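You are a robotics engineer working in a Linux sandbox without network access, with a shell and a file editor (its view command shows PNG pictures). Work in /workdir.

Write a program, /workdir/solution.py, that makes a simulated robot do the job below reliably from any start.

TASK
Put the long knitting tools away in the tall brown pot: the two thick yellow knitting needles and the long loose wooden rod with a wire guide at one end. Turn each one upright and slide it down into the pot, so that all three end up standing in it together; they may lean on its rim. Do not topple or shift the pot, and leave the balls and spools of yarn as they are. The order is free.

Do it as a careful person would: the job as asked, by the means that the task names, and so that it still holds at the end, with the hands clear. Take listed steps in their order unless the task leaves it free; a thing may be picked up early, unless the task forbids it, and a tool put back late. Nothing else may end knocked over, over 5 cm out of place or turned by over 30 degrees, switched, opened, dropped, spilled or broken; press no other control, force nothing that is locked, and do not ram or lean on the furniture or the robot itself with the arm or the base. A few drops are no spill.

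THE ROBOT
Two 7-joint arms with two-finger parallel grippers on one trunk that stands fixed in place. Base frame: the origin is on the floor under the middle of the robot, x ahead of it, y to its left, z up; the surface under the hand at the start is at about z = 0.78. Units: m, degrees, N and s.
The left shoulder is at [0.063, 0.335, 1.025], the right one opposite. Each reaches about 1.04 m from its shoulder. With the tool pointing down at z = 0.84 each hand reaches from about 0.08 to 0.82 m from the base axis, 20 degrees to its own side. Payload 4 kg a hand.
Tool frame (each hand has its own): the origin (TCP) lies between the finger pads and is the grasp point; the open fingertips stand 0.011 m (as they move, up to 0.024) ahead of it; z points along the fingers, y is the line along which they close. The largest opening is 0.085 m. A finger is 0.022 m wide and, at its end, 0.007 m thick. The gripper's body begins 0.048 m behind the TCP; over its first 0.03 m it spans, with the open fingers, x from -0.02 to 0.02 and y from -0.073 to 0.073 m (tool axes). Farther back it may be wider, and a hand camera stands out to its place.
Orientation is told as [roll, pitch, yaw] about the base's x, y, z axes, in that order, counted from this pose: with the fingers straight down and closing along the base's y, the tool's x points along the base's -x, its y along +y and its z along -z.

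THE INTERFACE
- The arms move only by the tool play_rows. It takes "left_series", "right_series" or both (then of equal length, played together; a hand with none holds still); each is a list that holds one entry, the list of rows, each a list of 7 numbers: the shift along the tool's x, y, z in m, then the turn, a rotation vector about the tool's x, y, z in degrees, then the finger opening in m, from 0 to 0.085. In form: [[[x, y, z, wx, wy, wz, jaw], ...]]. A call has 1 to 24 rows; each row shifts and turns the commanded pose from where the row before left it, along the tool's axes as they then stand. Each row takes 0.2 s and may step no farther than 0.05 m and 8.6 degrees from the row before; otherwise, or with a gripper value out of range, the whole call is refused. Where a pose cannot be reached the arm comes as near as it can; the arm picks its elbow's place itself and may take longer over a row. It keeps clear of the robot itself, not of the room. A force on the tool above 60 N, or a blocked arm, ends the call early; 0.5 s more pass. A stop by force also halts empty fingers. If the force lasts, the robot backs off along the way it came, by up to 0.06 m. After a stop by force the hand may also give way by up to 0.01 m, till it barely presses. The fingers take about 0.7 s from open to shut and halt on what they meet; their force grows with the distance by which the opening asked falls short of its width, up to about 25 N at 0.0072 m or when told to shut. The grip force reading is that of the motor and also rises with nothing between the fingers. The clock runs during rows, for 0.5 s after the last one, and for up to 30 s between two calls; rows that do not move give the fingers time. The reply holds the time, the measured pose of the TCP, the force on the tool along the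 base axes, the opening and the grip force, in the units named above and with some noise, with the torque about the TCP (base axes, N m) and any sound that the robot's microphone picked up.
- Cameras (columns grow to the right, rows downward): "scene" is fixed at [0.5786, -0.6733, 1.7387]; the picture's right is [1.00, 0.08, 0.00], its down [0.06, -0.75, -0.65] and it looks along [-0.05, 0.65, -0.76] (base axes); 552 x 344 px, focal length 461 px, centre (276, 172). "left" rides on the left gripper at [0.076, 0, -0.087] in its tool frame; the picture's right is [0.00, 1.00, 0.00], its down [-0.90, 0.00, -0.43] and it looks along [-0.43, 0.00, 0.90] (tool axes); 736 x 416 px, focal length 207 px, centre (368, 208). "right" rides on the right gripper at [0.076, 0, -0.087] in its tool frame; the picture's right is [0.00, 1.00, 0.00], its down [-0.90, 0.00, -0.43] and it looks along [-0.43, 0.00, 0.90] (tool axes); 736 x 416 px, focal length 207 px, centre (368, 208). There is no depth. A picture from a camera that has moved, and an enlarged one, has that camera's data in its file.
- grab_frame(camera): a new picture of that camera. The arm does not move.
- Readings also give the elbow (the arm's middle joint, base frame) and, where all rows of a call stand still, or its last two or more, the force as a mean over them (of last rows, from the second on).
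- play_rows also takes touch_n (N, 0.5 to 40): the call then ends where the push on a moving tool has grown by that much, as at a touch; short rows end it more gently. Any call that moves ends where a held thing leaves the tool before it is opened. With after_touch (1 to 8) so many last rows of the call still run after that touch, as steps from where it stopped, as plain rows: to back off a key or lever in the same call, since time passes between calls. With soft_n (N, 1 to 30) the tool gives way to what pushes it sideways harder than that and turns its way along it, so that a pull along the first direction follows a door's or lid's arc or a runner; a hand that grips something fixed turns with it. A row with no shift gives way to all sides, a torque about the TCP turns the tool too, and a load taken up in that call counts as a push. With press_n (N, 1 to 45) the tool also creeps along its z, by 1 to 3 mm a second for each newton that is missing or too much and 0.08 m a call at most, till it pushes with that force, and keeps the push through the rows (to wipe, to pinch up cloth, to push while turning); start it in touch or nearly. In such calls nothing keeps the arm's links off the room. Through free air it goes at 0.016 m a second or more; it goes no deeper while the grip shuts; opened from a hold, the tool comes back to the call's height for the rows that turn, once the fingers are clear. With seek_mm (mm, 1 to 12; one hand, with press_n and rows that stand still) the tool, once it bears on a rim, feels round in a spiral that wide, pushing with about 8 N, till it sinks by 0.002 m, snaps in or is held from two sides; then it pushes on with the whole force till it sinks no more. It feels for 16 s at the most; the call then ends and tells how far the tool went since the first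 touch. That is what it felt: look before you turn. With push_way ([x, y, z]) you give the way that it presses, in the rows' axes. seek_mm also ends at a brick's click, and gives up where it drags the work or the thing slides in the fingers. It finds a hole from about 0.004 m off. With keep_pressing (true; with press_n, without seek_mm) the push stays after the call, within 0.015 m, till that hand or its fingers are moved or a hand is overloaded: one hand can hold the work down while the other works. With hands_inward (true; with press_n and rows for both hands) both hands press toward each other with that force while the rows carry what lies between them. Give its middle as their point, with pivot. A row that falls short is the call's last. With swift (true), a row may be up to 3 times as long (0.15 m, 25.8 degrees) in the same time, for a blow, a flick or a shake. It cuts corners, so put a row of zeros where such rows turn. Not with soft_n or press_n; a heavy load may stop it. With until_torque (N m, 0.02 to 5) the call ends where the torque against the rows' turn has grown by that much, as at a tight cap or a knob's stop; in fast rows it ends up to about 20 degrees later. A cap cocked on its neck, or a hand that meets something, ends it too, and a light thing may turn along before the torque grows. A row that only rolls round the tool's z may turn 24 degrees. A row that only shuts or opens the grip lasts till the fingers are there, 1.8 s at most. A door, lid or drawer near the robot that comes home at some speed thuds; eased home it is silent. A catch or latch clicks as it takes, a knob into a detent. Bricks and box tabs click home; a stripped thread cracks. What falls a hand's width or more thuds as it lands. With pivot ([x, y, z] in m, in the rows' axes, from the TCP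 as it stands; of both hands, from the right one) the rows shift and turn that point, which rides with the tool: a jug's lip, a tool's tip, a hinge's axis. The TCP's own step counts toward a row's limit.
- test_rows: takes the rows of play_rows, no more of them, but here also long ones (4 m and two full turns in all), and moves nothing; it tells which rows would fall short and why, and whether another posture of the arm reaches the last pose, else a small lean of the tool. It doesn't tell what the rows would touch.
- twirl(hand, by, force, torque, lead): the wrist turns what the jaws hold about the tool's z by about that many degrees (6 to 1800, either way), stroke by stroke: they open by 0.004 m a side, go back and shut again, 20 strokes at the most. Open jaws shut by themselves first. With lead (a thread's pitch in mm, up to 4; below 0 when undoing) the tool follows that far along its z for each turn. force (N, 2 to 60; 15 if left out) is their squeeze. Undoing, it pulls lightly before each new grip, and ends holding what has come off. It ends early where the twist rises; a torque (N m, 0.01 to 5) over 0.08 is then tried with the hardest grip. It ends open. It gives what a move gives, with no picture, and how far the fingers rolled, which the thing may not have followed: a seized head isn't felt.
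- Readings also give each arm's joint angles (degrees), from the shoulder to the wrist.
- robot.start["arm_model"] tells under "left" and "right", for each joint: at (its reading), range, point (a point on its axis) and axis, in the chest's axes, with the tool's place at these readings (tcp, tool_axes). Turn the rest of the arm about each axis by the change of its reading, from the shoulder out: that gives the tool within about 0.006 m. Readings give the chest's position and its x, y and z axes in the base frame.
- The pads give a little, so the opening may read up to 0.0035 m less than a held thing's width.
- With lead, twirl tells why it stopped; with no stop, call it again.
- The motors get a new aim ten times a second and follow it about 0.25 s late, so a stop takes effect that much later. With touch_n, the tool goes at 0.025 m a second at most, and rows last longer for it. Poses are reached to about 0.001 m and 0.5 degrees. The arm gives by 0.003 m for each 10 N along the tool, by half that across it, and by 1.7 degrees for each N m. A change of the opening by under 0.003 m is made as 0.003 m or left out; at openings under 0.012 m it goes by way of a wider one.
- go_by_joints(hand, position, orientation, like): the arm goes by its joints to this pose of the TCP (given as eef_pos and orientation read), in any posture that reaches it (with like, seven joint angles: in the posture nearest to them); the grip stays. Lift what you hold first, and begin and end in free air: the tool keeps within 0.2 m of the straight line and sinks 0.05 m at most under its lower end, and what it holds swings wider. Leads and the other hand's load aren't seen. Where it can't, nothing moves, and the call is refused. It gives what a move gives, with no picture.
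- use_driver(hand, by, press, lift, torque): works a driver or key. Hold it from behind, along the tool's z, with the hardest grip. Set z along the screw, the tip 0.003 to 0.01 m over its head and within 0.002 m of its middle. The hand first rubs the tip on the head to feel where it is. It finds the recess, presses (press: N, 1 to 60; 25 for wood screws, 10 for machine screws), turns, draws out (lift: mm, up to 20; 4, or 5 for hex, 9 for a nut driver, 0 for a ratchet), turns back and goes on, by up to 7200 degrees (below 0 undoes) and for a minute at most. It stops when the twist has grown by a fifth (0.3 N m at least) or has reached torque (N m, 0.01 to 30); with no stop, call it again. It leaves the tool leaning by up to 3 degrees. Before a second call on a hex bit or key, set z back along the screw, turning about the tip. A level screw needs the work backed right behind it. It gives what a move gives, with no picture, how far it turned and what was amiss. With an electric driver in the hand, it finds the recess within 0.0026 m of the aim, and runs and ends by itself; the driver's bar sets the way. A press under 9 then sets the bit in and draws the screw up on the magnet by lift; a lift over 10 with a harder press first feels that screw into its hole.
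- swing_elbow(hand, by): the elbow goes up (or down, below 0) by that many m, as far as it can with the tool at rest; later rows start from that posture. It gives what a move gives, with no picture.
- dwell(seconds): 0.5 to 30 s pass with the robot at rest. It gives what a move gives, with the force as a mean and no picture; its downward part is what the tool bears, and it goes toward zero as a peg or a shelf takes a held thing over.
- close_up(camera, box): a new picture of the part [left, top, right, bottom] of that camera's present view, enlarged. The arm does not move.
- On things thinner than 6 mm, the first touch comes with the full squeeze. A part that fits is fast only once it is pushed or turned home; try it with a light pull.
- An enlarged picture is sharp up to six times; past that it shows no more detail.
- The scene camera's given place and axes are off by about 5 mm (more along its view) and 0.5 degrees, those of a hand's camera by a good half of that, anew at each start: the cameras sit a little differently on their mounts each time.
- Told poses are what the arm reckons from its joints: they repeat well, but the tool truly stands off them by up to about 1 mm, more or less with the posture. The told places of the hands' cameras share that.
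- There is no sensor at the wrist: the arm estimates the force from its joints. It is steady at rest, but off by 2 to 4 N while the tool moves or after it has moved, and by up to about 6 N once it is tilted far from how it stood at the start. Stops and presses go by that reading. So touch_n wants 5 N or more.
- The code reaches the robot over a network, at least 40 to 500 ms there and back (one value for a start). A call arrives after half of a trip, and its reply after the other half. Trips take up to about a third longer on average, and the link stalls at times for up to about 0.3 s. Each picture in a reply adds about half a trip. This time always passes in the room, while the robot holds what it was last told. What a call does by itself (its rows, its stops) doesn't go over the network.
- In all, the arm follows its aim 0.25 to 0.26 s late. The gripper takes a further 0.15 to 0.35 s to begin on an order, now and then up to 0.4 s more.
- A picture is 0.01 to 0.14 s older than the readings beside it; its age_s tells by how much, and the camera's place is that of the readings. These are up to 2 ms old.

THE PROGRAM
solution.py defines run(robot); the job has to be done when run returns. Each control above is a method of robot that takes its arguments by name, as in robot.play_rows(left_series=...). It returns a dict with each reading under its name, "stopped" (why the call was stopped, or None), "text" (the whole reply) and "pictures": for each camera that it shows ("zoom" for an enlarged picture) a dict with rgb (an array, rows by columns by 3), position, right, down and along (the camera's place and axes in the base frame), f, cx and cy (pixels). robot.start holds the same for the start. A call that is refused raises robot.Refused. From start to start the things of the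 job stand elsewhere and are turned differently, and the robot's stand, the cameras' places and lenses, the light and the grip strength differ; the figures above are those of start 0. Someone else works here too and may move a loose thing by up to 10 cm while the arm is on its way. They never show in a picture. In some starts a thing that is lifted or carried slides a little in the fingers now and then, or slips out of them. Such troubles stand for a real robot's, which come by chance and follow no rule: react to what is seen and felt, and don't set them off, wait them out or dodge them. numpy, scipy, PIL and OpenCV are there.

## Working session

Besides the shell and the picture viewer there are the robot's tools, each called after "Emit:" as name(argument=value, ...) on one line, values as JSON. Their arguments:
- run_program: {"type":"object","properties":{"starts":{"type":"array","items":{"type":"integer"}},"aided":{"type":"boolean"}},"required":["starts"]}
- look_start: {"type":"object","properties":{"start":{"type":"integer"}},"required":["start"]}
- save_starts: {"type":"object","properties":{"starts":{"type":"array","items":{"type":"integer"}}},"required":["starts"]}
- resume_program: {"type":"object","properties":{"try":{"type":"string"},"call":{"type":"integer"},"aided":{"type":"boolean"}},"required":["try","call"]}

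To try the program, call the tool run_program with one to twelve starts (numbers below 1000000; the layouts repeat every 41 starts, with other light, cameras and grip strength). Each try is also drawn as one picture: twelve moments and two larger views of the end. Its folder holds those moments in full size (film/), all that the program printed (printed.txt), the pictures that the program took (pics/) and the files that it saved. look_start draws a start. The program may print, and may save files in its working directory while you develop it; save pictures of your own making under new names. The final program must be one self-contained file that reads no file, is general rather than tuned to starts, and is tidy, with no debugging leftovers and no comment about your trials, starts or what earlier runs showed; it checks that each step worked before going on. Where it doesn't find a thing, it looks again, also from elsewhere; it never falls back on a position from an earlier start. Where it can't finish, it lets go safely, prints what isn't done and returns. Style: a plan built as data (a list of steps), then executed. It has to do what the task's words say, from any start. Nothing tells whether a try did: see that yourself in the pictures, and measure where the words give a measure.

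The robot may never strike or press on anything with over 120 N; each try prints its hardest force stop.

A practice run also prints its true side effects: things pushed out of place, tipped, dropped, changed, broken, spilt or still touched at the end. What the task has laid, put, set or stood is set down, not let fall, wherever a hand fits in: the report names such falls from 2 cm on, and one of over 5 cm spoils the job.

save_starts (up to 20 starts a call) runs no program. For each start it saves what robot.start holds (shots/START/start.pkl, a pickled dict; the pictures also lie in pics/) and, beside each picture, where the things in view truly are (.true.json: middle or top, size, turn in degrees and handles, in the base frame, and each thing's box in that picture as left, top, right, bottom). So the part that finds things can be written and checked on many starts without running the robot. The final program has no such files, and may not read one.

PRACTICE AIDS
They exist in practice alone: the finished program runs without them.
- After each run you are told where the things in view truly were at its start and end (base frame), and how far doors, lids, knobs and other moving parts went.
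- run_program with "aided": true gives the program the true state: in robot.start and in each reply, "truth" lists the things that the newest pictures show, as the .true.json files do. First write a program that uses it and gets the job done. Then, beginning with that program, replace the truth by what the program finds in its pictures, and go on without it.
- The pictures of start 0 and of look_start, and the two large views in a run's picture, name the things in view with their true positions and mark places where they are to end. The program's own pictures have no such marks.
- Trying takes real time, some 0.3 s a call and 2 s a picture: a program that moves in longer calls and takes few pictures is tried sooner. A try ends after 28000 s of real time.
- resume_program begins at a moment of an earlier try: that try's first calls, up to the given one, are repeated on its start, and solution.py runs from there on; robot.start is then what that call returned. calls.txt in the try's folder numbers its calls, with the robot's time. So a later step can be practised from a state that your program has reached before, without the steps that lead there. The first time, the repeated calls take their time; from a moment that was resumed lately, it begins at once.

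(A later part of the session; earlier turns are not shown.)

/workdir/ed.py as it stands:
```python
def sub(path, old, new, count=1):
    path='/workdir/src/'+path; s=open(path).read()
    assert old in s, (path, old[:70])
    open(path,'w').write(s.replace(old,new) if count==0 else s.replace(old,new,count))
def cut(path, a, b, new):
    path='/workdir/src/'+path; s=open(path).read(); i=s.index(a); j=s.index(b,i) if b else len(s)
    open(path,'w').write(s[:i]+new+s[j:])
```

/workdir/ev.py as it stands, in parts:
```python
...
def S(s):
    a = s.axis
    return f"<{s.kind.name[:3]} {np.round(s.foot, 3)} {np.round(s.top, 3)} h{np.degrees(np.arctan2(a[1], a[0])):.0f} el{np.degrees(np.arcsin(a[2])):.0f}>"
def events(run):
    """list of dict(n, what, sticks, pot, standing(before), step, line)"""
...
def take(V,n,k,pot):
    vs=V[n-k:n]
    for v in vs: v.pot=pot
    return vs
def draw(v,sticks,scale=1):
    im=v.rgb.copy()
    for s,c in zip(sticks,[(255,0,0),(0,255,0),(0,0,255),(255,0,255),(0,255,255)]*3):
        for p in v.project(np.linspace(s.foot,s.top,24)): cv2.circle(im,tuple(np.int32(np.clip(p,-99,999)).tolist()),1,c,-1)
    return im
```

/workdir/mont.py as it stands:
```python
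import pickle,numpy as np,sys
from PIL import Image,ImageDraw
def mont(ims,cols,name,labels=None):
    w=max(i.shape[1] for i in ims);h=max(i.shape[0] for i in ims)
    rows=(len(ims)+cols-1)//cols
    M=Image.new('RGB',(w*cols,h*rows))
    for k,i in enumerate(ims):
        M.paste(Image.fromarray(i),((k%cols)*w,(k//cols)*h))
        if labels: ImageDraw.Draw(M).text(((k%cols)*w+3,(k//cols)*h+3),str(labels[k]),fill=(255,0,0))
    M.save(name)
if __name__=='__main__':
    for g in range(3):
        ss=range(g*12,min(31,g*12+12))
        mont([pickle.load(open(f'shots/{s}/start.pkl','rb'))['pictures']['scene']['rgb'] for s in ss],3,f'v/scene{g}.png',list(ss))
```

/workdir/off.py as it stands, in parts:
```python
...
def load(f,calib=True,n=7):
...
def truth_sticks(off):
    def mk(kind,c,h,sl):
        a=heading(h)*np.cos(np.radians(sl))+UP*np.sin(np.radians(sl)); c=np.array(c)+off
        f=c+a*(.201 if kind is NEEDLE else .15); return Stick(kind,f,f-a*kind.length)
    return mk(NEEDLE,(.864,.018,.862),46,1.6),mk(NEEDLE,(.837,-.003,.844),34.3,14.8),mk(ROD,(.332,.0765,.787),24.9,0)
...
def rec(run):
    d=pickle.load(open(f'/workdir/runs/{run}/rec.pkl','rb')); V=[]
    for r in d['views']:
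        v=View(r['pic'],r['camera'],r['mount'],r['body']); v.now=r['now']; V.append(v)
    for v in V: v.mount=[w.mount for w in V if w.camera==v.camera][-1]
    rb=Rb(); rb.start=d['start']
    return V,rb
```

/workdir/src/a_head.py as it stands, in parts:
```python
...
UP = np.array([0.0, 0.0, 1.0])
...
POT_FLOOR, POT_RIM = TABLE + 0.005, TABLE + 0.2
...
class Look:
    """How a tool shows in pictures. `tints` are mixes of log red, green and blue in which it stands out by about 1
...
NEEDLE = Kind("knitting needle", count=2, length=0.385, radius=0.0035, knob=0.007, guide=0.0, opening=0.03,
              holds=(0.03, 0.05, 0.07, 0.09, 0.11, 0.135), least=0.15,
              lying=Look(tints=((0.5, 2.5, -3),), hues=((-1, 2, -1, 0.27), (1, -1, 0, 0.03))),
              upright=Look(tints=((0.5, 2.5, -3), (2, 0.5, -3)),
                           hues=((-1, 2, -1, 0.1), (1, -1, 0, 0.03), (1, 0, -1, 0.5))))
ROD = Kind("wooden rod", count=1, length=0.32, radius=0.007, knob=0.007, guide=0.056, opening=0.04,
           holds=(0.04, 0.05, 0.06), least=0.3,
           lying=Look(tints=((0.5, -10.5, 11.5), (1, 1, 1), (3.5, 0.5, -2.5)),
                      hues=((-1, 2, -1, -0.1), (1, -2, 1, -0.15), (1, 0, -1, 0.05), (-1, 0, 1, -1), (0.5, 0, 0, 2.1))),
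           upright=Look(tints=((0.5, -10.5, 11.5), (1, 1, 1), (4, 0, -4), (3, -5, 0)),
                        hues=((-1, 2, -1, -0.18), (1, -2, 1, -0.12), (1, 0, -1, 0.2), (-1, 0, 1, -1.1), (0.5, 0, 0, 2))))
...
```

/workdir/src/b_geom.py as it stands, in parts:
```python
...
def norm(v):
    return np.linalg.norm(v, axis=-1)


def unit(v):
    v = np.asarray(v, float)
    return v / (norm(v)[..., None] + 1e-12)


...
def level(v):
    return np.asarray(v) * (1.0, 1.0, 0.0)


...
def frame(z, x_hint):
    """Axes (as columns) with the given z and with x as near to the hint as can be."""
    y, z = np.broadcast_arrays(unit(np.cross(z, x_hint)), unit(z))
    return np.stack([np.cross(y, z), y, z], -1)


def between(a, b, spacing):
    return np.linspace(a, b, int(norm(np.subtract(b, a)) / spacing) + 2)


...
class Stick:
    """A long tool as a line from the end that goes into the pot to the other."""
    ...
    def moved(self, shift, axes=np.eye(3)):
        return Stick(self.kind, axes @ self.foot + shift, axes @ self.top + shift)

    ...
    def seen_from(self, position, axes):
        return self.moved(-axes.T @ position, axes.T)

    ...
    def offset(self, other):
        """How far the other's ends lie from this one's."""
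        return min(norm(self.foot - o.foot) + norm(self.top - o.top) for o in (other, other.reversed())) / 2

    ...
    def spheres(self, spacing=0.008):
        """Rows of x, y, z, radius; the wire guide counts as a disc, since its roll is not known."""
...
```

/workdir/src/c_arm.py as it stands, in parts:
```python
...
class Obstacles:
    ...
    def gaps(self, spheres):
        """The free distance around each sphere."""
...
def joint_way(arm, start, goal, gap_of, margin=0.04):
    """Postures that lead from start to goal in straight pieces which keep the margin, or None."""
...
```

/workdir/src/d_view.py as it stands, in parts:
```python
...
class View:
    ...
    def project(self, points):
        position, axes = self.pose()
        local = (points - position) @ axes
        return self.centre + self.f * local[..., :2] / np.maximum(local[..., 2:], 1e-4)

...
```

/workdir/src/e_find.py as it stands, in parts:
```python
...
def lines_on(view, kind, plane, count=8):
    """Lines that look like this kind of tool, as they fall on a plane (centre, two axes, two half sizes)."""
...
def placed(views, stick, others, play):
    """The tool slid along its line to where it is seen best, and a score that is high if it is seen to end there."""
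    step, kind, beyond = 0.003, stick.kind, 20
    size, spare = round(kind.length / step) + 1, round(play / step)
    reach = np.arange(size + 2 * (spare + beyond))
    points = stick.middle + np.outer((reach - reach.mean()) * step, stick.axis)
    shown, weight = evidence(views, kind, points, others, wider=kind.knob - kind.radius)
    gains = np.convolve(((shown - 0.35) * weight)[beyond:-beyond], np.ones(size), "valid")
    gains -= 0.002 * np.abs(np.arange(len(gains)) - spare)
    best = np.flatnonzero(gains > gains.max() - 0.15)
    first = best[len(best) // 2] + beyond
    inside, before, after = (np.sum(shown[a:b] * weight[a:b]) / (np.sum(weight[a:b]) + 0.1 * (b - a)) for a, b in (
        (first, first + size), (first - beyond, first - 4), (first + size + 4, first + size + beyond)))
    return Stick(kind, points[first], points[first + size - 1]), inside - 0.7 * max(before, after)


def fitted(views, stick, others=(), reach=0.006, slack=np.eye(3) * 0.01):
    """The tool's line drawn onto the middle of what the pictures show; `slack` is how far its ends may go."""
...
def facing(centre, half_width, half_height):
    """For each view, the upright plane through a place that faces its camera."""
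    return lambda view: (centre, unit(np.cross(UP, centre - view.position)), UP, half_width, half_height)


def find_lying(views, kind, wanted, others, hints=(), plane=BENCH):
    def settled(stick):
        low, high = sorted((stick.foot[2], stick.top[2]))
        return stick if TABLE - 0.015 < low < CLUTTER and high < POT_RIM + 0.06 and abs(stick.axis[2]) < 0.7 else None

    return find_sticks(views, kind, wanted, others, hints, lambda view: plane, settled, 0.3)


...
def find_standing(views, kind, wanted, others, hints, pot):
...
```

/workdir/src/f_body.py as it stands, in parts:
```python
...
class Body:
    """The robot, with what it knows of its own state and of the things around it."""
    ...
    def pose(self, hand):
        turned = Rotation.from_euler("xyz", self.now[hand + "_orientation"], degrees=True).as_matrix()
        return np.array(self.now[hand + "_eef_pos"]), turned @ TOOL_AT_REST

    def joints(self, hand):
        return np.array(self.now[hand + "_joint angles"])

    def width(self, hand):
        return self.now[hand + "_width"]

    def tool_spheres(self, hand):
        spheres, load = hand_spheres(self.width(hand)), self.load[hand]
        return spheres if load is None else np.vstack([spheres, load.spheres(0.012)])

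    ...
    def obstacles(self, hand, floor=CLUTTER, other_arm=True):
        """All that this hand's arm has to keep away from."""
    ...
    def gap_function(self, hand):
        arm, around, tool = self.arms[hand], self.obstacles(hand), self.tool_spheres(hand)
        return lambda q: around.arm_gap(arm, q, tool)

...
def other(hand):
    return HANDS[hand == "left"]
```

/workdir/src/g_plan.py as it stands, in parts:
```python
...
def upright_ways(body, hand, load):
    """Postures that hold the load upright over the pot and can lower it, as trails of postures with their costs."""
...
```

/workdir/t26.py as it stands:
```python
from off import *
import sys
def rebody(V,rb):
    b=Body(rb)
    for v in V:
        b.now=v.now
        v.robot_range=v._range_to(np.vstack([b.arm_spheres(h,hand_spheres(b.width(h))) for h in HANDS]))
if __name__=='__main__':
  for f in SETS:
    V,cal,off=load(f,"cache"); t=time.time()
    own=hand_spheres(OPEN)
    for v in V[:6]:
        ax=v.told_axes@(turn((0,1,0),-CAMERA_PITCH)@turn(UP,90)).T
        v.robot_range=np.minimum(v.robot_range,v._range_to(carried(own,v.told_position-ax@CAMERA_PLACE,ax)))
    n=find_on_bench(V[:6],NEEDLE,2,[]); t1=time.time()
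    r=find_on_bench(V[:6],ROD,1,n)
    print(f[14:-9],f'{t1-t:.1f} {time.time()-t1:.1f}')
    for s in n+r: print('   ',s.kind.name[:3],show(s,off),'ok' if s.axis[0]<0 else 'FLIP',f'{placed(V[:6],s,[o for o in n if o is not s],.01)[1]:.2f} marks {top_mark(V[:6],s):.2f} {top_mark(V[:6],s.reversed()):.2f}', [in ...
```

```bash
cd /workdir && python3 - <<'E'
from ed import *
cut('e_find.py','''    gains = np.convolve(((shown''','''    inside, before''','''    gains = np.convolve(((np.minimum(shown / 0.3, 1) - 0.45) * weight)[beyond:-beyond], np.ones(size), "valid")
    first = beyond + np.argmax(gains - 0.025 * np.abs(np.arange(len(gains)) - spare))
''')
E
cat > t28.py <<'E'
from ev import *
from mont import mont
V,rb=rec('013_start9')
E=[e for e in events('013_start9') if e['what']=='standing'][2:]
ims=[];lab=[]
for e in E[:5]:
    vs=take(V,e['n'],4 if e['step']=='confirm' else 7,e['pot'])
    pot=e['pot']; needles=e['sticks'][:2]
    pf=facing(pot + (POT_RIM + 0.08) * UP, 0.17, 0.14)
    print(e['n'],[len(lines_on(v,ROD,pf(v))) for v in vs])
    r=find_standing(vs,ROD,1,[],[],pot); print('  alone',[(S(s),round(placed(vs,s,[],0.0)[1],2),round(placed(vs,s,needles,0.0)[1],2)) for s in r])
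    for v in vs[-3::2]:
        im=draw(v,r+needles)
        for l in lines_on(v,ROD,pf(v)):
            a,b=np.int32(v.project(l)); cv2.line(im,tuple(a.tolist()),tuple(b.tolist()),(0,255,255),1)
        ims.append(im);lab.append(str(e['n']))
mont(ims[:9],3,'v/a.png',lab)
E
python3 t28.py; python3 t26.py | awk '/kni|woo/{print}' | cut -c1-75 | sort | awk '{print}' | head -40
```

```text
45 [4, 3, 0, 6]
  alone []
52 [0, 6, 0, 11, 8, 6, 7]
  alone []
59 [0, 4, 0, 1, 6, 5, 7]
  alone []
66 [3, 5, 0, 6, 6, 5, 3]
  alone []
73 [0, 6, 0, 10, 6, 5, 8]
  alone [('<woo [ 0.423 -0.279  0.813] [ 0.501 -0.311  1.123] h-22 el75>', np.float64(0.36), np.float64(0.0))]
    kni [ 0.839 -0.002  0.843] h=34.0 sl=14.5 ok 0.65 marks 0.94 0.15 [1]
    kni [ 0.844 -0.     0.845] h=34.3 sl=15.1 ok 0.57 marks 0.98 0.19 [1]
    kni [0.841 0.003 0.847] h=34.2 sl=14.6 ok 0.66 marks 0.89 0.79 [1]
    kni [0.841 0.004 0.848] h=35.2 sl=15.4 ok 0.31 marks 1.00 0.35 [1]
    kni [0.843 0.001 0.847] h=34.2 sl=14.7 ok 0.58 marks 0.99 0.26 [1]
    kni [0.843 0.003 0.847] h=34.3 sl=15.3 ok 0.40 marks 1.00 0.29 [1]
    kni [0.844 0.005 0.847] h=34.3 sl=14.8 ok 0.59 marks 0.99 0.38 [1]
    kni [0.844 0.007 0.849] h=34.8 sl=15.6 ok 0.36 marks 0.93 0.86 [1]
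    kni [0.845 0.004 0.849] h=33.9 sl=15.1 ok 0.46 marks 0.96 0.22 [1]
    kni [0.847 0.005 0.847] h=34.4 sl=14.7 ok 0.52 marks 0.96 0.59 [1]
    kni [0.849 0.005 0.846] h=34.4 sl=14.2 ok 0.47 marks 0.94 0.35 [1]
    kni [0.867 0.021 0.863] h=45.8 sl=1.7 ok 0.74 marks 0.96 0.10 [0]
    kni [0.867 0.024 0.863] h=45.9 sl=1.6 ok 0.82 marks 0.85 0.32 [0]
    kni [0.868 0.021 0.862] h=45.8 sl=1.4 ok 0.79 marks 0.97 0.16 [0]
    kni [0.87  0.027 0.862] h=45.8 sl=1.3 ok 0.66 marks 0.86 0.41 [0]
    kni [0.871 0.02  0.86 ] h=45.8 sl=1.3 ok 0.81 marks 0.97 0.07 [0]
    kni [0.871 0.023 0.86 ] h=46.0 sl=1.2 ok 0.69 marks 0.88 0.19 [0]
    kni [0.871 0.024 0.86 ] h=45.9 sl=1.5 ok 0.83 marks 0.90 0.23 [0]
    kni [0.872 0.025 0.861] h=45.9 sl=1.5 ok 0.72 marks 0.90 0.32 [0]
    kni [0.872 0.029 0.861] h=45.9 sl=1.7 ok 0.80 marks 0.99 0.40 [0]
    kni [0.873 0.029 0.862] h=45.8 sl=1.6 ok 0.73 marks 1.00 0.28 [0]
    kni [0.875 0.031 0.86 ] h=45.9 sl=1.3 ok 0.72 marks 1.00 0.34 [0]
    woo [0.328 0.074 0.792] h=24.9 sl=0.0 ok 0.79 marks 1.00 0.06 [0, 0]
    woo [0.33  0.074 0.786] h=24.7 sl=0.2 ok 0.72 marks 1.00 0.06 [0, 0]
    woo [0.33  0.074 0.786] h=24.8 sl=0.5 ok 0.75 marks 1.00 0.00 [0, 0]
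    woo [0.331 0.074 0.789] h=24.9 sl=-0.1 ok 0.77 marks 1.00 0.06 [0, 0]
    woo [0.331 0.076 0.786] h=24.9 sl=0.4 ok 0.80 marks 1.00 0.03 [0, 0]
    woo [0.332 0.077 0.787] h=24.8 sl=0.1 ok 0.74 marks 1.00 0.06 [0, 0]
    woo [0.332 0.077 0.793] h=24.8 sl=-0.3 ok 0.73 marks 0.97 0.00 [0, 0]
    woo [0.334 0.077 0.79 ] h=24.8 sl=-0.1 ok 0.78 marks 1.00 0.07 [0, 0]
    woo [0.334 0.077 0.794] h=24.6 sl=0.6 ok 0.77 marks 1.00 0.04 [0, 0]
    woo [0.335 0.077 0.791] h=24.7 sl=-0.3 ok 0.75 marks 1.00 0.00 [0, 0]
    woo [0.335 0.078 0.791] h=24.8 sl=-0.1 ok 0.59 marks 1.00 0.16 [0, 0]
```

View /workdir/v/a.png

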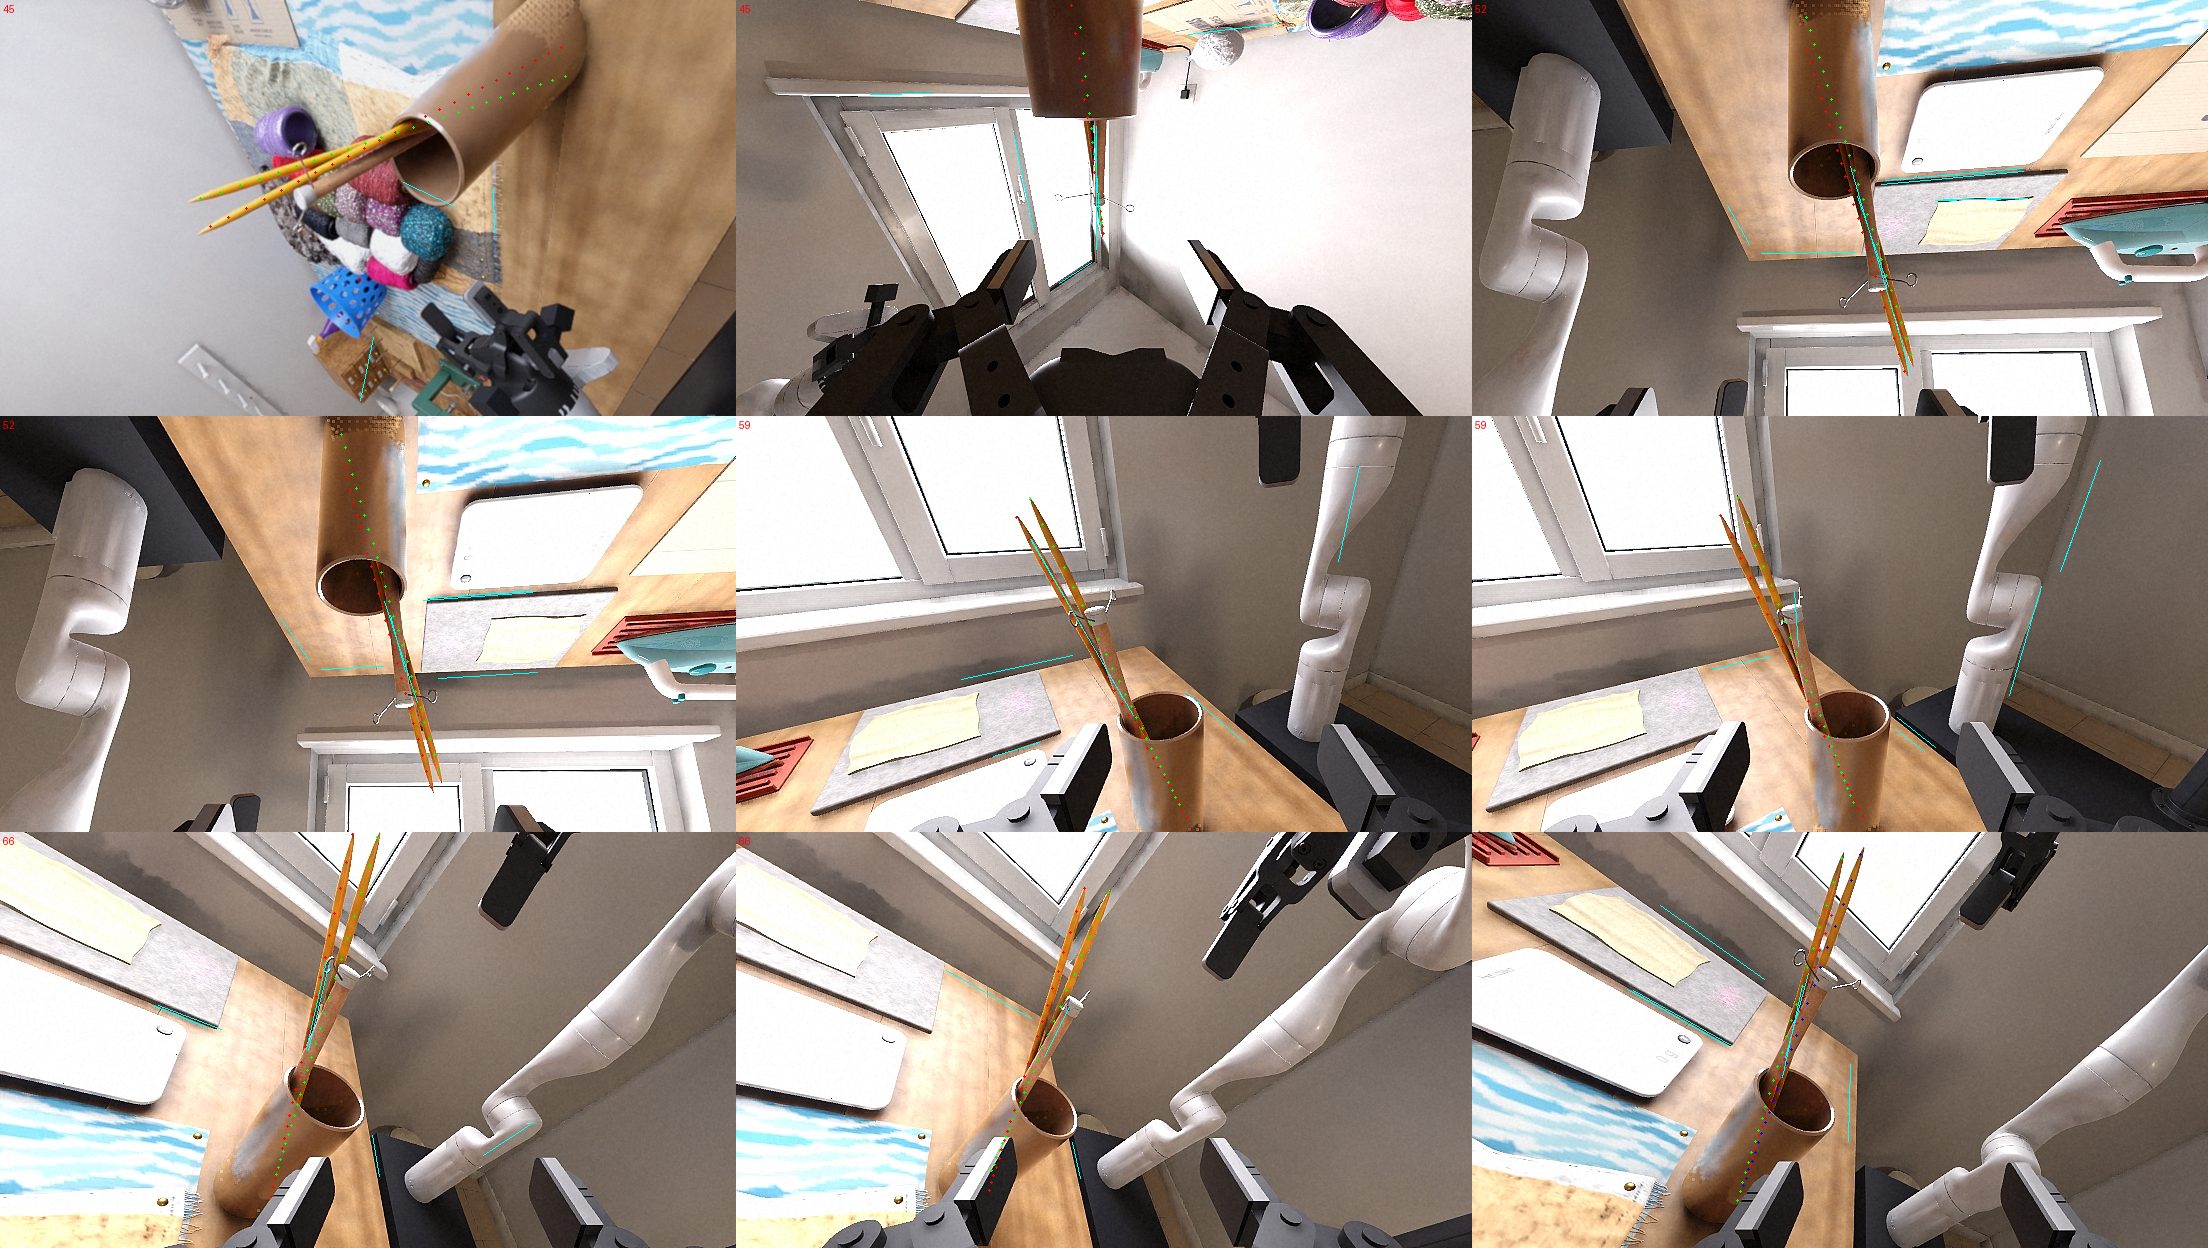

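```bash
cd /workdir && cat > t29.py <<'E'
from ev import *
for run,n in (('013_start2',53),('013_start8',119)):
    V,rb=rec(run)
    e=[e for e in events(run) if e['what']=='held' and e['n']==n][0]
    b=Body(rb); b.now=V[n-1].now; b.pot=e['pot']; b.standing=e['standing']; hand='left'
    b.load[hand]=e['sticks'][0].seen_from(*b.pose(hand)); print(S(b.load[hand]),[S(s) for s in b.standing], b.joints(hand))
    tr,c=upright_ways(b,hand,b.load[hand]); print(len(tr))
    g=b.gap_function(hand); print(g(b.joints(hand)[None]))
    if len(tr):
        o=np.argsort(c+norm(tr[:,0]-b.joints(hand))/400)[:6]; print(c[o],tr[o,0],g(tr[o,0]))
        for q in tr[o,0][:2]: print(g(between(b.joints(hand),q,4.)), joint_way(b.arms[hand],b.joints(hand),q,g))
    body=b.arms[hand].spheres(b.joints(hand),b.tool_spheres(hand))[0]; gg=b.obstacles(hand).gaps(body); print(gg.argmin(),len(gg),body[gg.argmin()])
E
python3 t29.py; grep -n -A6 "^\[53 cpu 68\] held" runs/013_start2/log.txt | cut -c1-200;  grep -n REFUSED runs/013_*/printed.txt; sed -n '/^ *2[0-9][0-9]/p' runs/013_start2/calls.txt | cut -c1-150 | sed -n '18,42p'
```

```text
<woo [0.279 0.008 0.014] [-0.041 -0.004  0.013] h-178 el-0> ['<kni [ 0.402 -0.175  0.8  ] [ 0.534 -0.17   1.16 ] h2 el70>', '<kni [ 0.466 -0.132  0.756] [ 0.469 -0.184  1.136] h-87 el82>'] [  0.3  16.2 -27.5 101.5 -96.7  63.5 -66.4]
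0
[0.035]
65 120 [ 0.394 -0.141  1.02   0.007]
<woo [-0.295 -0.001  0.04 ] [0.024 0.003 0.005] h1 el-6> ['<kni [ 0.47  -0.107  0.756] [ 0.472 -0.17   1.135] h-88 el81>', '<kni [ 0.443 -0.18   0.785] [ 0.46  -0.153  1.168] h58 el85>'] [ 18.6   0.2 -13.9 117.6  62.  -49.3 -42. ]
0
[0.015]
65 120 [ 0.434 -0.147  1.011  0.007]
135:[53 cpu 68] held <woo foot [ 0.394 -0.141  1.021] top [ 0.414 -0.136  1.341] h 14 el 86> [-0.0334 -0.0045 -0.0146] [ 0.0116  0.0023 -0.0133]
136-[53 cpu 68] still [0.52 0.3 ]
137-[53 cpu 69] knitting needle guesses 10 scores [0.67]
138-[53 cpu 69] standing <kni foot [ 0.403 -0.172  0.8  ] top [ 0.532 -0.169  1.161] h 1 el 70>
139-[53 cpu 69] SETBACK no clear way for the left arm
140-[56 cpu 71] pot score 0.8887354500591755
141-[56 cpu 71] pot [ 0.4445 -0.1563  0.    ]
217 352.2 s play_rows
218 352.3 s close_up
219 356.5 s go_by_joints
220 358.8 s go_by_joints
221 361.5 s go_by_joints
222 364.7 s go_by_joints
223 366.8 s go_by_joints
224 369.0 s go_by_joints
225 370.1 s dwell
226 371.1 s play_rows
227 371.9 s play_rows
228 371.9 s close_up
229 373.1 s play_rows
230 373.9 s play_rows
231 374.0 s close_up
232 375.0 s play_rows
233 375.8 s play_rows
234 375.8 s close_up
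235 379.4 s go_by_joints
236 382.0 s go_by_joints
237 383.3 s go_by_joints
238 386.8 s go_by_joints
239 389.0 s go_by_joints
240 391.1 s go_by_joints
241 392.2 s dwell
```

```bash
cd /workdir && cat > t30.py <<'E'
from ev import *
for run in sorted(os.listdir('runs')):
    if run[:3] not in('012','013'): continue
    V,rb=rec(run)
    for e in events(run):
        if e['what']!='held': continue
        vs=take(V,e['n'],3,e['pot']); hand=other(vs[0].camera)
        b=Body(rb); b.now=vs[-1].now; pos,ax=b.pose(hand)
        s=e['sticks'][0]; l=s.seen_from(pos,ax)
        flat=Stick(s.kind,l.foot*(1,0,1),l.top*(1,0,1)).moved(pos,ax)
        sl=frame(flat.axis,ax[:,1])*(0.00001,0.02,0.001)
        flat=fitted(vs,flat,e['standing'],0.012,sl); flat=fitted(vs,flat,e['standing'],0.006,sl); lf=flat.seen_from(pos,ax)
        print(run,e['n'],s.kind.name[:3],'free',l.foot,l.top,f"{placed(vs,s,e['standing'],0.03)[1]:.2f}",'flat',lf.foot,f"{placed(vs,flat,e['standing'],0.03)[1]:.2f}",f"across {abs(unit(level(vs[-1].position-e['pot']))@ax[:,1]):.2f} w {b.width(hand)}")
E
python3 t30.py
```

```text
012_start0 13 kni free [ 0.283 -0.003  0.225] [-0.016  0.003 -0.015] 0.89 flat [ 0.282 -0.     0.226] 0.89 across 0.96 w 0.0068
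012_start0 26 kni free [ 0.197 -0.     0.157] [-0.106  0.001 -0.079] 0.87 flat [0.197 0.    0.157] 0.86 across 1.00 w 0.0068
012_start0 39 woo free [ 0.297 -0.     0.042] [-0.002  0.003  0.013] 0.77 flat [0.297 0.    0.042] 0.81 across 1.00 w 0.0127
012_start0 42 woo free [0.285 0.001 0.042] [-0.014  0.002  0.011] 0.70 flat [0.285 0.    0.042] 0.72 across 0.98 w 0.0127
012_start10 13 kni free [ 0.3   -0.     0.217] [-0.014  0.    -0.004] 0.63 flat [ 0.3   -0.     0.217] 0.37 across 0.97 w 0.0068
012_start10 36 kni free [ 0.374 -0.001  0.044] [-0.009  0.     0.015] 0.83 flat [ 0.374 -0.     0.044] 0.83 across 0.99 w 0.0068
012_start10 49 woo free [ 0.302 -0.002  0.022] [0.002 0.    0.018] 0.66 flat [ 0.302 -0.     0.021] 0.51 across 0.96 w 0.0127
012_start10 52 woo free [ 0.289 -0.003  0.022] [-0.011 -0.001  0.019] 0.75 flat [ 0.289 -0.     0.021] 0.67 across 0.92 w 0.0127
012_start11 13 kni free [0.251 0.001 0.256] [-0.02   0.001 -0.016] 0.89 flat [0.251 0.    0.256] 0.89 across 1.00 w 0.0067
012_start11 26 kni free [ 0.179 -0.001  0.189] [-0.09  -0.003 -0.085] 0.85 flat [ 0.179 -0.     0.189] 0.86 across 0.97 w 0.0067
012_start11 39 woo free [0.292 0.002 0.017] [-0.008 -0.002  0.017] 0.83 flat [0.292 0.    0.017] 0.83 across 0.99 w 0.0127
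012_start19 13 kni free [ 0.255 -0.001  0.266] [-0.015 -0.003 -0.007] 0.89 flat [ 0.255 -0.     0.265] 0.89 across 1.00 w 0.0067
012_start19 26 kni free [ 0.183 -0.002  0.198] [-0.086 -0.    -0.076] 0.88 flat [ 0.184 -0.     0.197] 0.87 across 0.99 w 0.0067
012_start19 53 woo free [ 0.283 -0.002  0.015] [-0.017  0.001  0.018] 0.74 flat [ 0.283 -0.     0.015] 0.56 across 1.00 w 0.0129
013_start2 13 kni free [ 0.291 -0.002  0.206] [-0.023  0.001 -0.014] 0.89 flat [ 0.291 -0.     0.207] 0.89 across 0.96 w 0.0068
013_start2 36 kni free [0.206 0.    0.149] [-0.114 -0.005 -0.063] 0.87 flat [ 0.206 -0.     0.149] 0.87 across 1.00 w 0.0068
013_start2 49 woo free [0.262 0.04  0.018] [-0.054 -0.017  0.011] 0.86 flat [0.262 0.    0.016] 0.87 across 1.00 w 0.0128
013_start2 53 woo free [0.279 0.008 0.014] [-0.041 -0.004  0.013] 0.69 flat [0.279 0.    0.015] 0.67 across 0.98 w 0.0128
013_start2 56 woo free [ 0.25  -0.003  0.016] [-0.071 -0.001  0.012] 0.65 flat [ 0.25  -0.     0.015] 0.66 across 0.96 w 0.0128
013_start2 59 woo free [ 0.274 -0.009  0.017] [-0.047  0.002  0.012] 0.63 flat [ 0.274 -0.     0.015] 0.64 across 0.99 w 0.0128
013_start2 62 woo free [0.28  0.013 0.013] [-0.04  -0.007  0.013] 0.65 flat [0.28  0.    0.015] 0.23 across 0.98 w 0.0128
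013_start3 13 kni free [ 0.294 -0.002  0.215] [-0.019  0.003 -0.007] 0.89 flat [ 0.294 -0.     0.216] 0.88 across 0.96 w 0.0066
013_start3 26 kni free [ 0.224 -0.004  0.127] [-0.109 -0.    -0.063] 0.88 flat [ 0.224 -0.     0.129] 0.88 across 0.91 w 0.0063
013_start3 39 woo free [ 0.271 -0.001  0.08 ] [-0.042 -0.004  0.008] 0.62 flat [ 0.271 -0.     0.08 ] 0.60 across 1.00 w 0.0129
013_start4 13 kni free [ 0.303 -0.002  0.218] [-0.011  0.001 -0.003] 0.90 flat [ 0.303 -0.     0.218] 0.90 across 0.96 w 0.0069
013_start4 26 kni free [ 0.237 -0.003  0.119] [-0.109 -0.002 -0.048] 0.88 flat [ 0.237 -0.     0.12 ] 0.88 across 1.00 w 0.0069
013_start4 39 woo free [-0.314 -0.005  0.019] [0.007 0.001 0.015] 0.89 flat [-0.314 -0.     0.021] 0.89 across 0.92 w 0.0127
013_start4 44 woo free [-0.282  0.     0.02 ] [0.039 0.    0.014] 0.79 flat [-0.282  0.     0.019] 0.79 across 0.86 w 0.0127
013_start4 49 woo free [-0.283 -0.004  0.017] [0.037 0.008 0.018] 0.79 flat [-0.283  0.     0.021] 0.77 across 0.80 w 0.0127
013_start4 54 woo free [-0.281 -0.001  0.02 ] [0.04  0.002 0.015] 0.68 flat [-0.281 -0.     0.02 ] 0.67 across 0.91 w 0.0127
013_start5 13 kni free [0.298 0.    0.211] [-0.018  0.003 -0.007] 0.89 flat [0.298 0.    0.211] 0.89 across 0.96 w 0.0069
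013_start5 46 kni free [ 0.204 -0.001  0.15 ] [-0.109  0.002 -0.072] 0.84 flat [0.204 0.    0.15 ] 0.84 across 0.99 w 0.0069
013_start5 59 woo free [ 0.269 -0.014  0.023] [-0.05   0.009  0.012] 0.60 flat [0.27  0.    0.018] 0.66 across 0.96 w 0.0127
013_start6 13 kni free [ 0.295 -0.     0.214] [-0.018  0.003 -0.007] 0.89 flat [0.296 0.    0.214] 0.89 across 0.96 w 0.0068
013_start6 26 kni free [0.235 0.    0.118] [-0.112 -0.001 -0.046] 0.87 flat [ 0.235 -0.     0.119] 0.88 across 1.00 w 0.0068
013_start6 60 woo free [0.277 0.005 0.017] [-0.044  0.001  0.017] 0.86 flat [0.277 0.    0.017] 0.86 across 0.98 w 0.0128
013_start7 13 kni free [ 0.287 -0.002  0.218] [-0.021  0.001 -0.01 ] 0.90 flat [ 0.288 -0.     0.218] 0.89 across 0.96 w 0.0067
013_start7 26 kni free [0.205 0.    0.153] [-0.104  0.    -0.075] 0.85 flat [ 0.206 -0.     0.152] 0.85 across 1.00 w 0.0067
013_start7 39 woo free [0.282 0.002 0.016] [-0.039  0.002  0.016] 0.62 flat [0.282 0.    0.017] 0.60 across 0.99 w 0.0128
013_start8 13 kni free [ 0.277 -0.002  0.218] [-0.027  0.001 -0.017] 0.89 flat [ 0.277 -0.     0.218] 0.89 across 0.96 w 0.0069
013_start8 102 kni free [ 0.347 -0.002  0.118] [-0.023  0.004  0.017] 0.88 flat [ 0.347 -0.     0.118] 0.87 across 0.96 w 0.0069
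013_start8 115 woo free [-0.272  0.005  0.031] [ 0.048 -0.005  0.009] 0.48 flat [-0.272  0.     0.031] 0.56 across 0.89 w 0.0127
013_start8 119 woo free [-0.295 -0.001  0.04 ] [0.024 0.003 0.005] 0.72 flat [-0.295 -0.     0.041] 0.71 across 0.85 w 0.0127
013_start8 122 woo free [-0.283 -0.001  0.039] [0.036 0.001 0.002] 0.70 flat [-0.283 -0.     0.04 ] 0.70 across 0.78 w 0.0127
013_start8 125 woo free [-0.297 -0.004  0.036] [0.023 0.005 0.008] 0.70 flat [-0.297 -0.     0.04 ] 0.68 across 0.89 w 0.0127
013_start8 128 woo free [-0.292 -0.007  0.031] [0.028 0.012 0.013] 0.74 flat [-0.292  0.     0.041] 0.67 across 0.84 w 0.0127
013_start8 131 woo free [-0.282  0.001  0.042] [ 0.036 -0.001 -0.002] 0.68 flat [-0.282  0.     0.041] 0.66 across 0.77 w 0.0127
013_start8 145 woo free [0.278 0.001 0.031] [-0.043  0.     0.016] 0.78 flat [0.278 0.    0.031] 0.78 across 0.98 w 0.0127
013_start9 13 kni free [ 0.291 -0.001  0.207] [-0.024 -0.    -0.012] 0.89 flat [ 0.291 -0.     0.207] 0.90 across 0.99 w 0.0069
013_start9 26 kni free [ 0.26  -0.001  0.029] [-0.122 -0.001 -0.008] 0.87 flat [ 0.26  -0.     0.029] 0.85 across 0.96 w 0.0064
013_start9 39 woo free [0.274 0.006 0.015] [-0.047  0.007  0.016] 0.78 flat [0.274 0.    0.015] 0.76 across 1.00 w 0.0127
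```

```bash
cd /workdir && cat > t31.py <<'E'
from ev import *
import sys,dataclasses
cases=[]
for run in sorted(os.listdir('runs')):
    if run[:3] not in('012','013'): continue
    V,rb=rec(run); E=events(run)
    off=np.round((E[0]['pot']-[.44,-.16,0])/0.05)*0.05
    for e in E:
        if e['what']=='lying' and len(e['standing'])<2:
            vs=V[:6] if e['n']==6 else V[e['n']-7:e['n']-3]
            for v in vs: v.pot=e['pot']
            A,B,R=truth_sticks(off)
            cases.append((run,e['n'],vs,[A,B] if not e['standing'] else [B],e['standing']))
        if e['what']=='close' and e['sticks'] and e['sticks'][0].kind is NEEDLE and run=='013_start8':
            A,B,R=truth_sticks(off)
            cases.append((run+'c',e['n'],take(V,e['n'],3,e['pot']),[A,B] if not e['standing'] else [B],e['standing']))
looks={'old':NEEDLE.lying,
 'b':Look(((0.5,2.5,-3),(-4,7,-2)),((-1,2,-1,0.27),(1,-1,0,0.03))),
 'c':Look(((0.5,2.5,-3),(-4,7,-2)),((-1,2,-1,0.22),(1,-1,0,0.03),(1,0,-1,0.3))),
 'd':Look(((0.5,2.5,-3),(-5,9,-2.5)),((-1,2,-1,0.22),(1,-1,0,0.03),(1,0,-1,0.3)))}
for name,lk in looks.items():
    K=dataclasses.replace(NEEDLE,lying=lk,least=0.05); out=[]; fs=[]
    for run,n,vs,T,st in cases:
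        f=find_lying(vs,K,3,st)
        sc=[placed(vs,s,[o for o in f if o is not s]+st,0.0)[1] for s in f]
        tr=[max([c for s,c in zip(f,sc) if s.offset(t)<0.03],default=0) for t in T]
        fs.append(max([c for s,c in zip(f,sc) if min(s.offset(t) for t in T)>=0.03],default=0)); out.append(min(tr))
    print(name,'true ',' '.join(f'{int(100*x):2d}' for x in out)); print(name,'false',' '.join(f'{int(100*x):2d}' for x in fs),flush=True)
print([(r[4:].replace('start',''),n) for r,n,*_ in cases])
E
time python3 t31.py
```

```text
old true  41 65 78 51 64 31 51 54 54 54 81 78 44  0  0  0 40 20  0 71 52 68 18 44  0 37 74 49 43  0  0 33 76 49
old false  0  0  0  0  0  0  0  0  0  0  0  0  0  0  0  0  0  0 31  0  0  0  0  0 20  0  0  0  0  0  0  0  0  0
b true  46 69 79 56 68 40 54 61 59 60 81 78 50  0  0  0 45 32 48 84 63 88 32 65  0 51 89 59 61  0  0 46 88 51
b false  0  0  0  0  0  0  0  0  0  0  0  0  0  0  0  0  0 32  0  0  0  0  0  0 35  0  0  0  0 24  0  0  0  0
c true  49 69 79 59 69 45 60 62 64 64 82 80 52  0  0  0 50 37 54 86 67 89 44 71 41 56 89 65 70 37 35 52 89 55
c false  0  0  0  0  0  0  0  0  0  0  0  0  0  0  0  0  0  0  0  0  0  0  0  0  0  0  0  0  0  0  0  0  0  0
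d true  51 70 79 60 70 46 62 63 64 64 82 80 52  0  0  0 52 40 60 89 68 90 48 78 42 60 90 67 75 41 36 56 90 55
d false  0  0  0  0  0  0  0  0  0  0  0  0  0  0  0  0  0  0  0  0  0  0  0  0  0  0  0  0  0  0  0  0  0  0
[('0', 6), ('10', 6), ('10', 29), ('11', 6), ('19', 6), ('2', 6), ('2', 29), ('3', 6), ('4', 6), ('5', 6), ('5', 29), ('5', 39), ('6', 6), ('6', 39), ('6', 46), ('6', 53), ('7', 6), ('8', 6), ('8c', 9), ('8c', 22), ('8', 30), ('8c', 33), ('8', 41), ('8c', 44), ('8', 52), ('8', 59), ('8c', 62), ('8', 70), ('8c', 73), ('8', 81), ('8', 88), ('8', 95), ('8c', 98), ('9', 6)]
real	3m39.228s
user	3m40.555s
sys	0m4.273s
```

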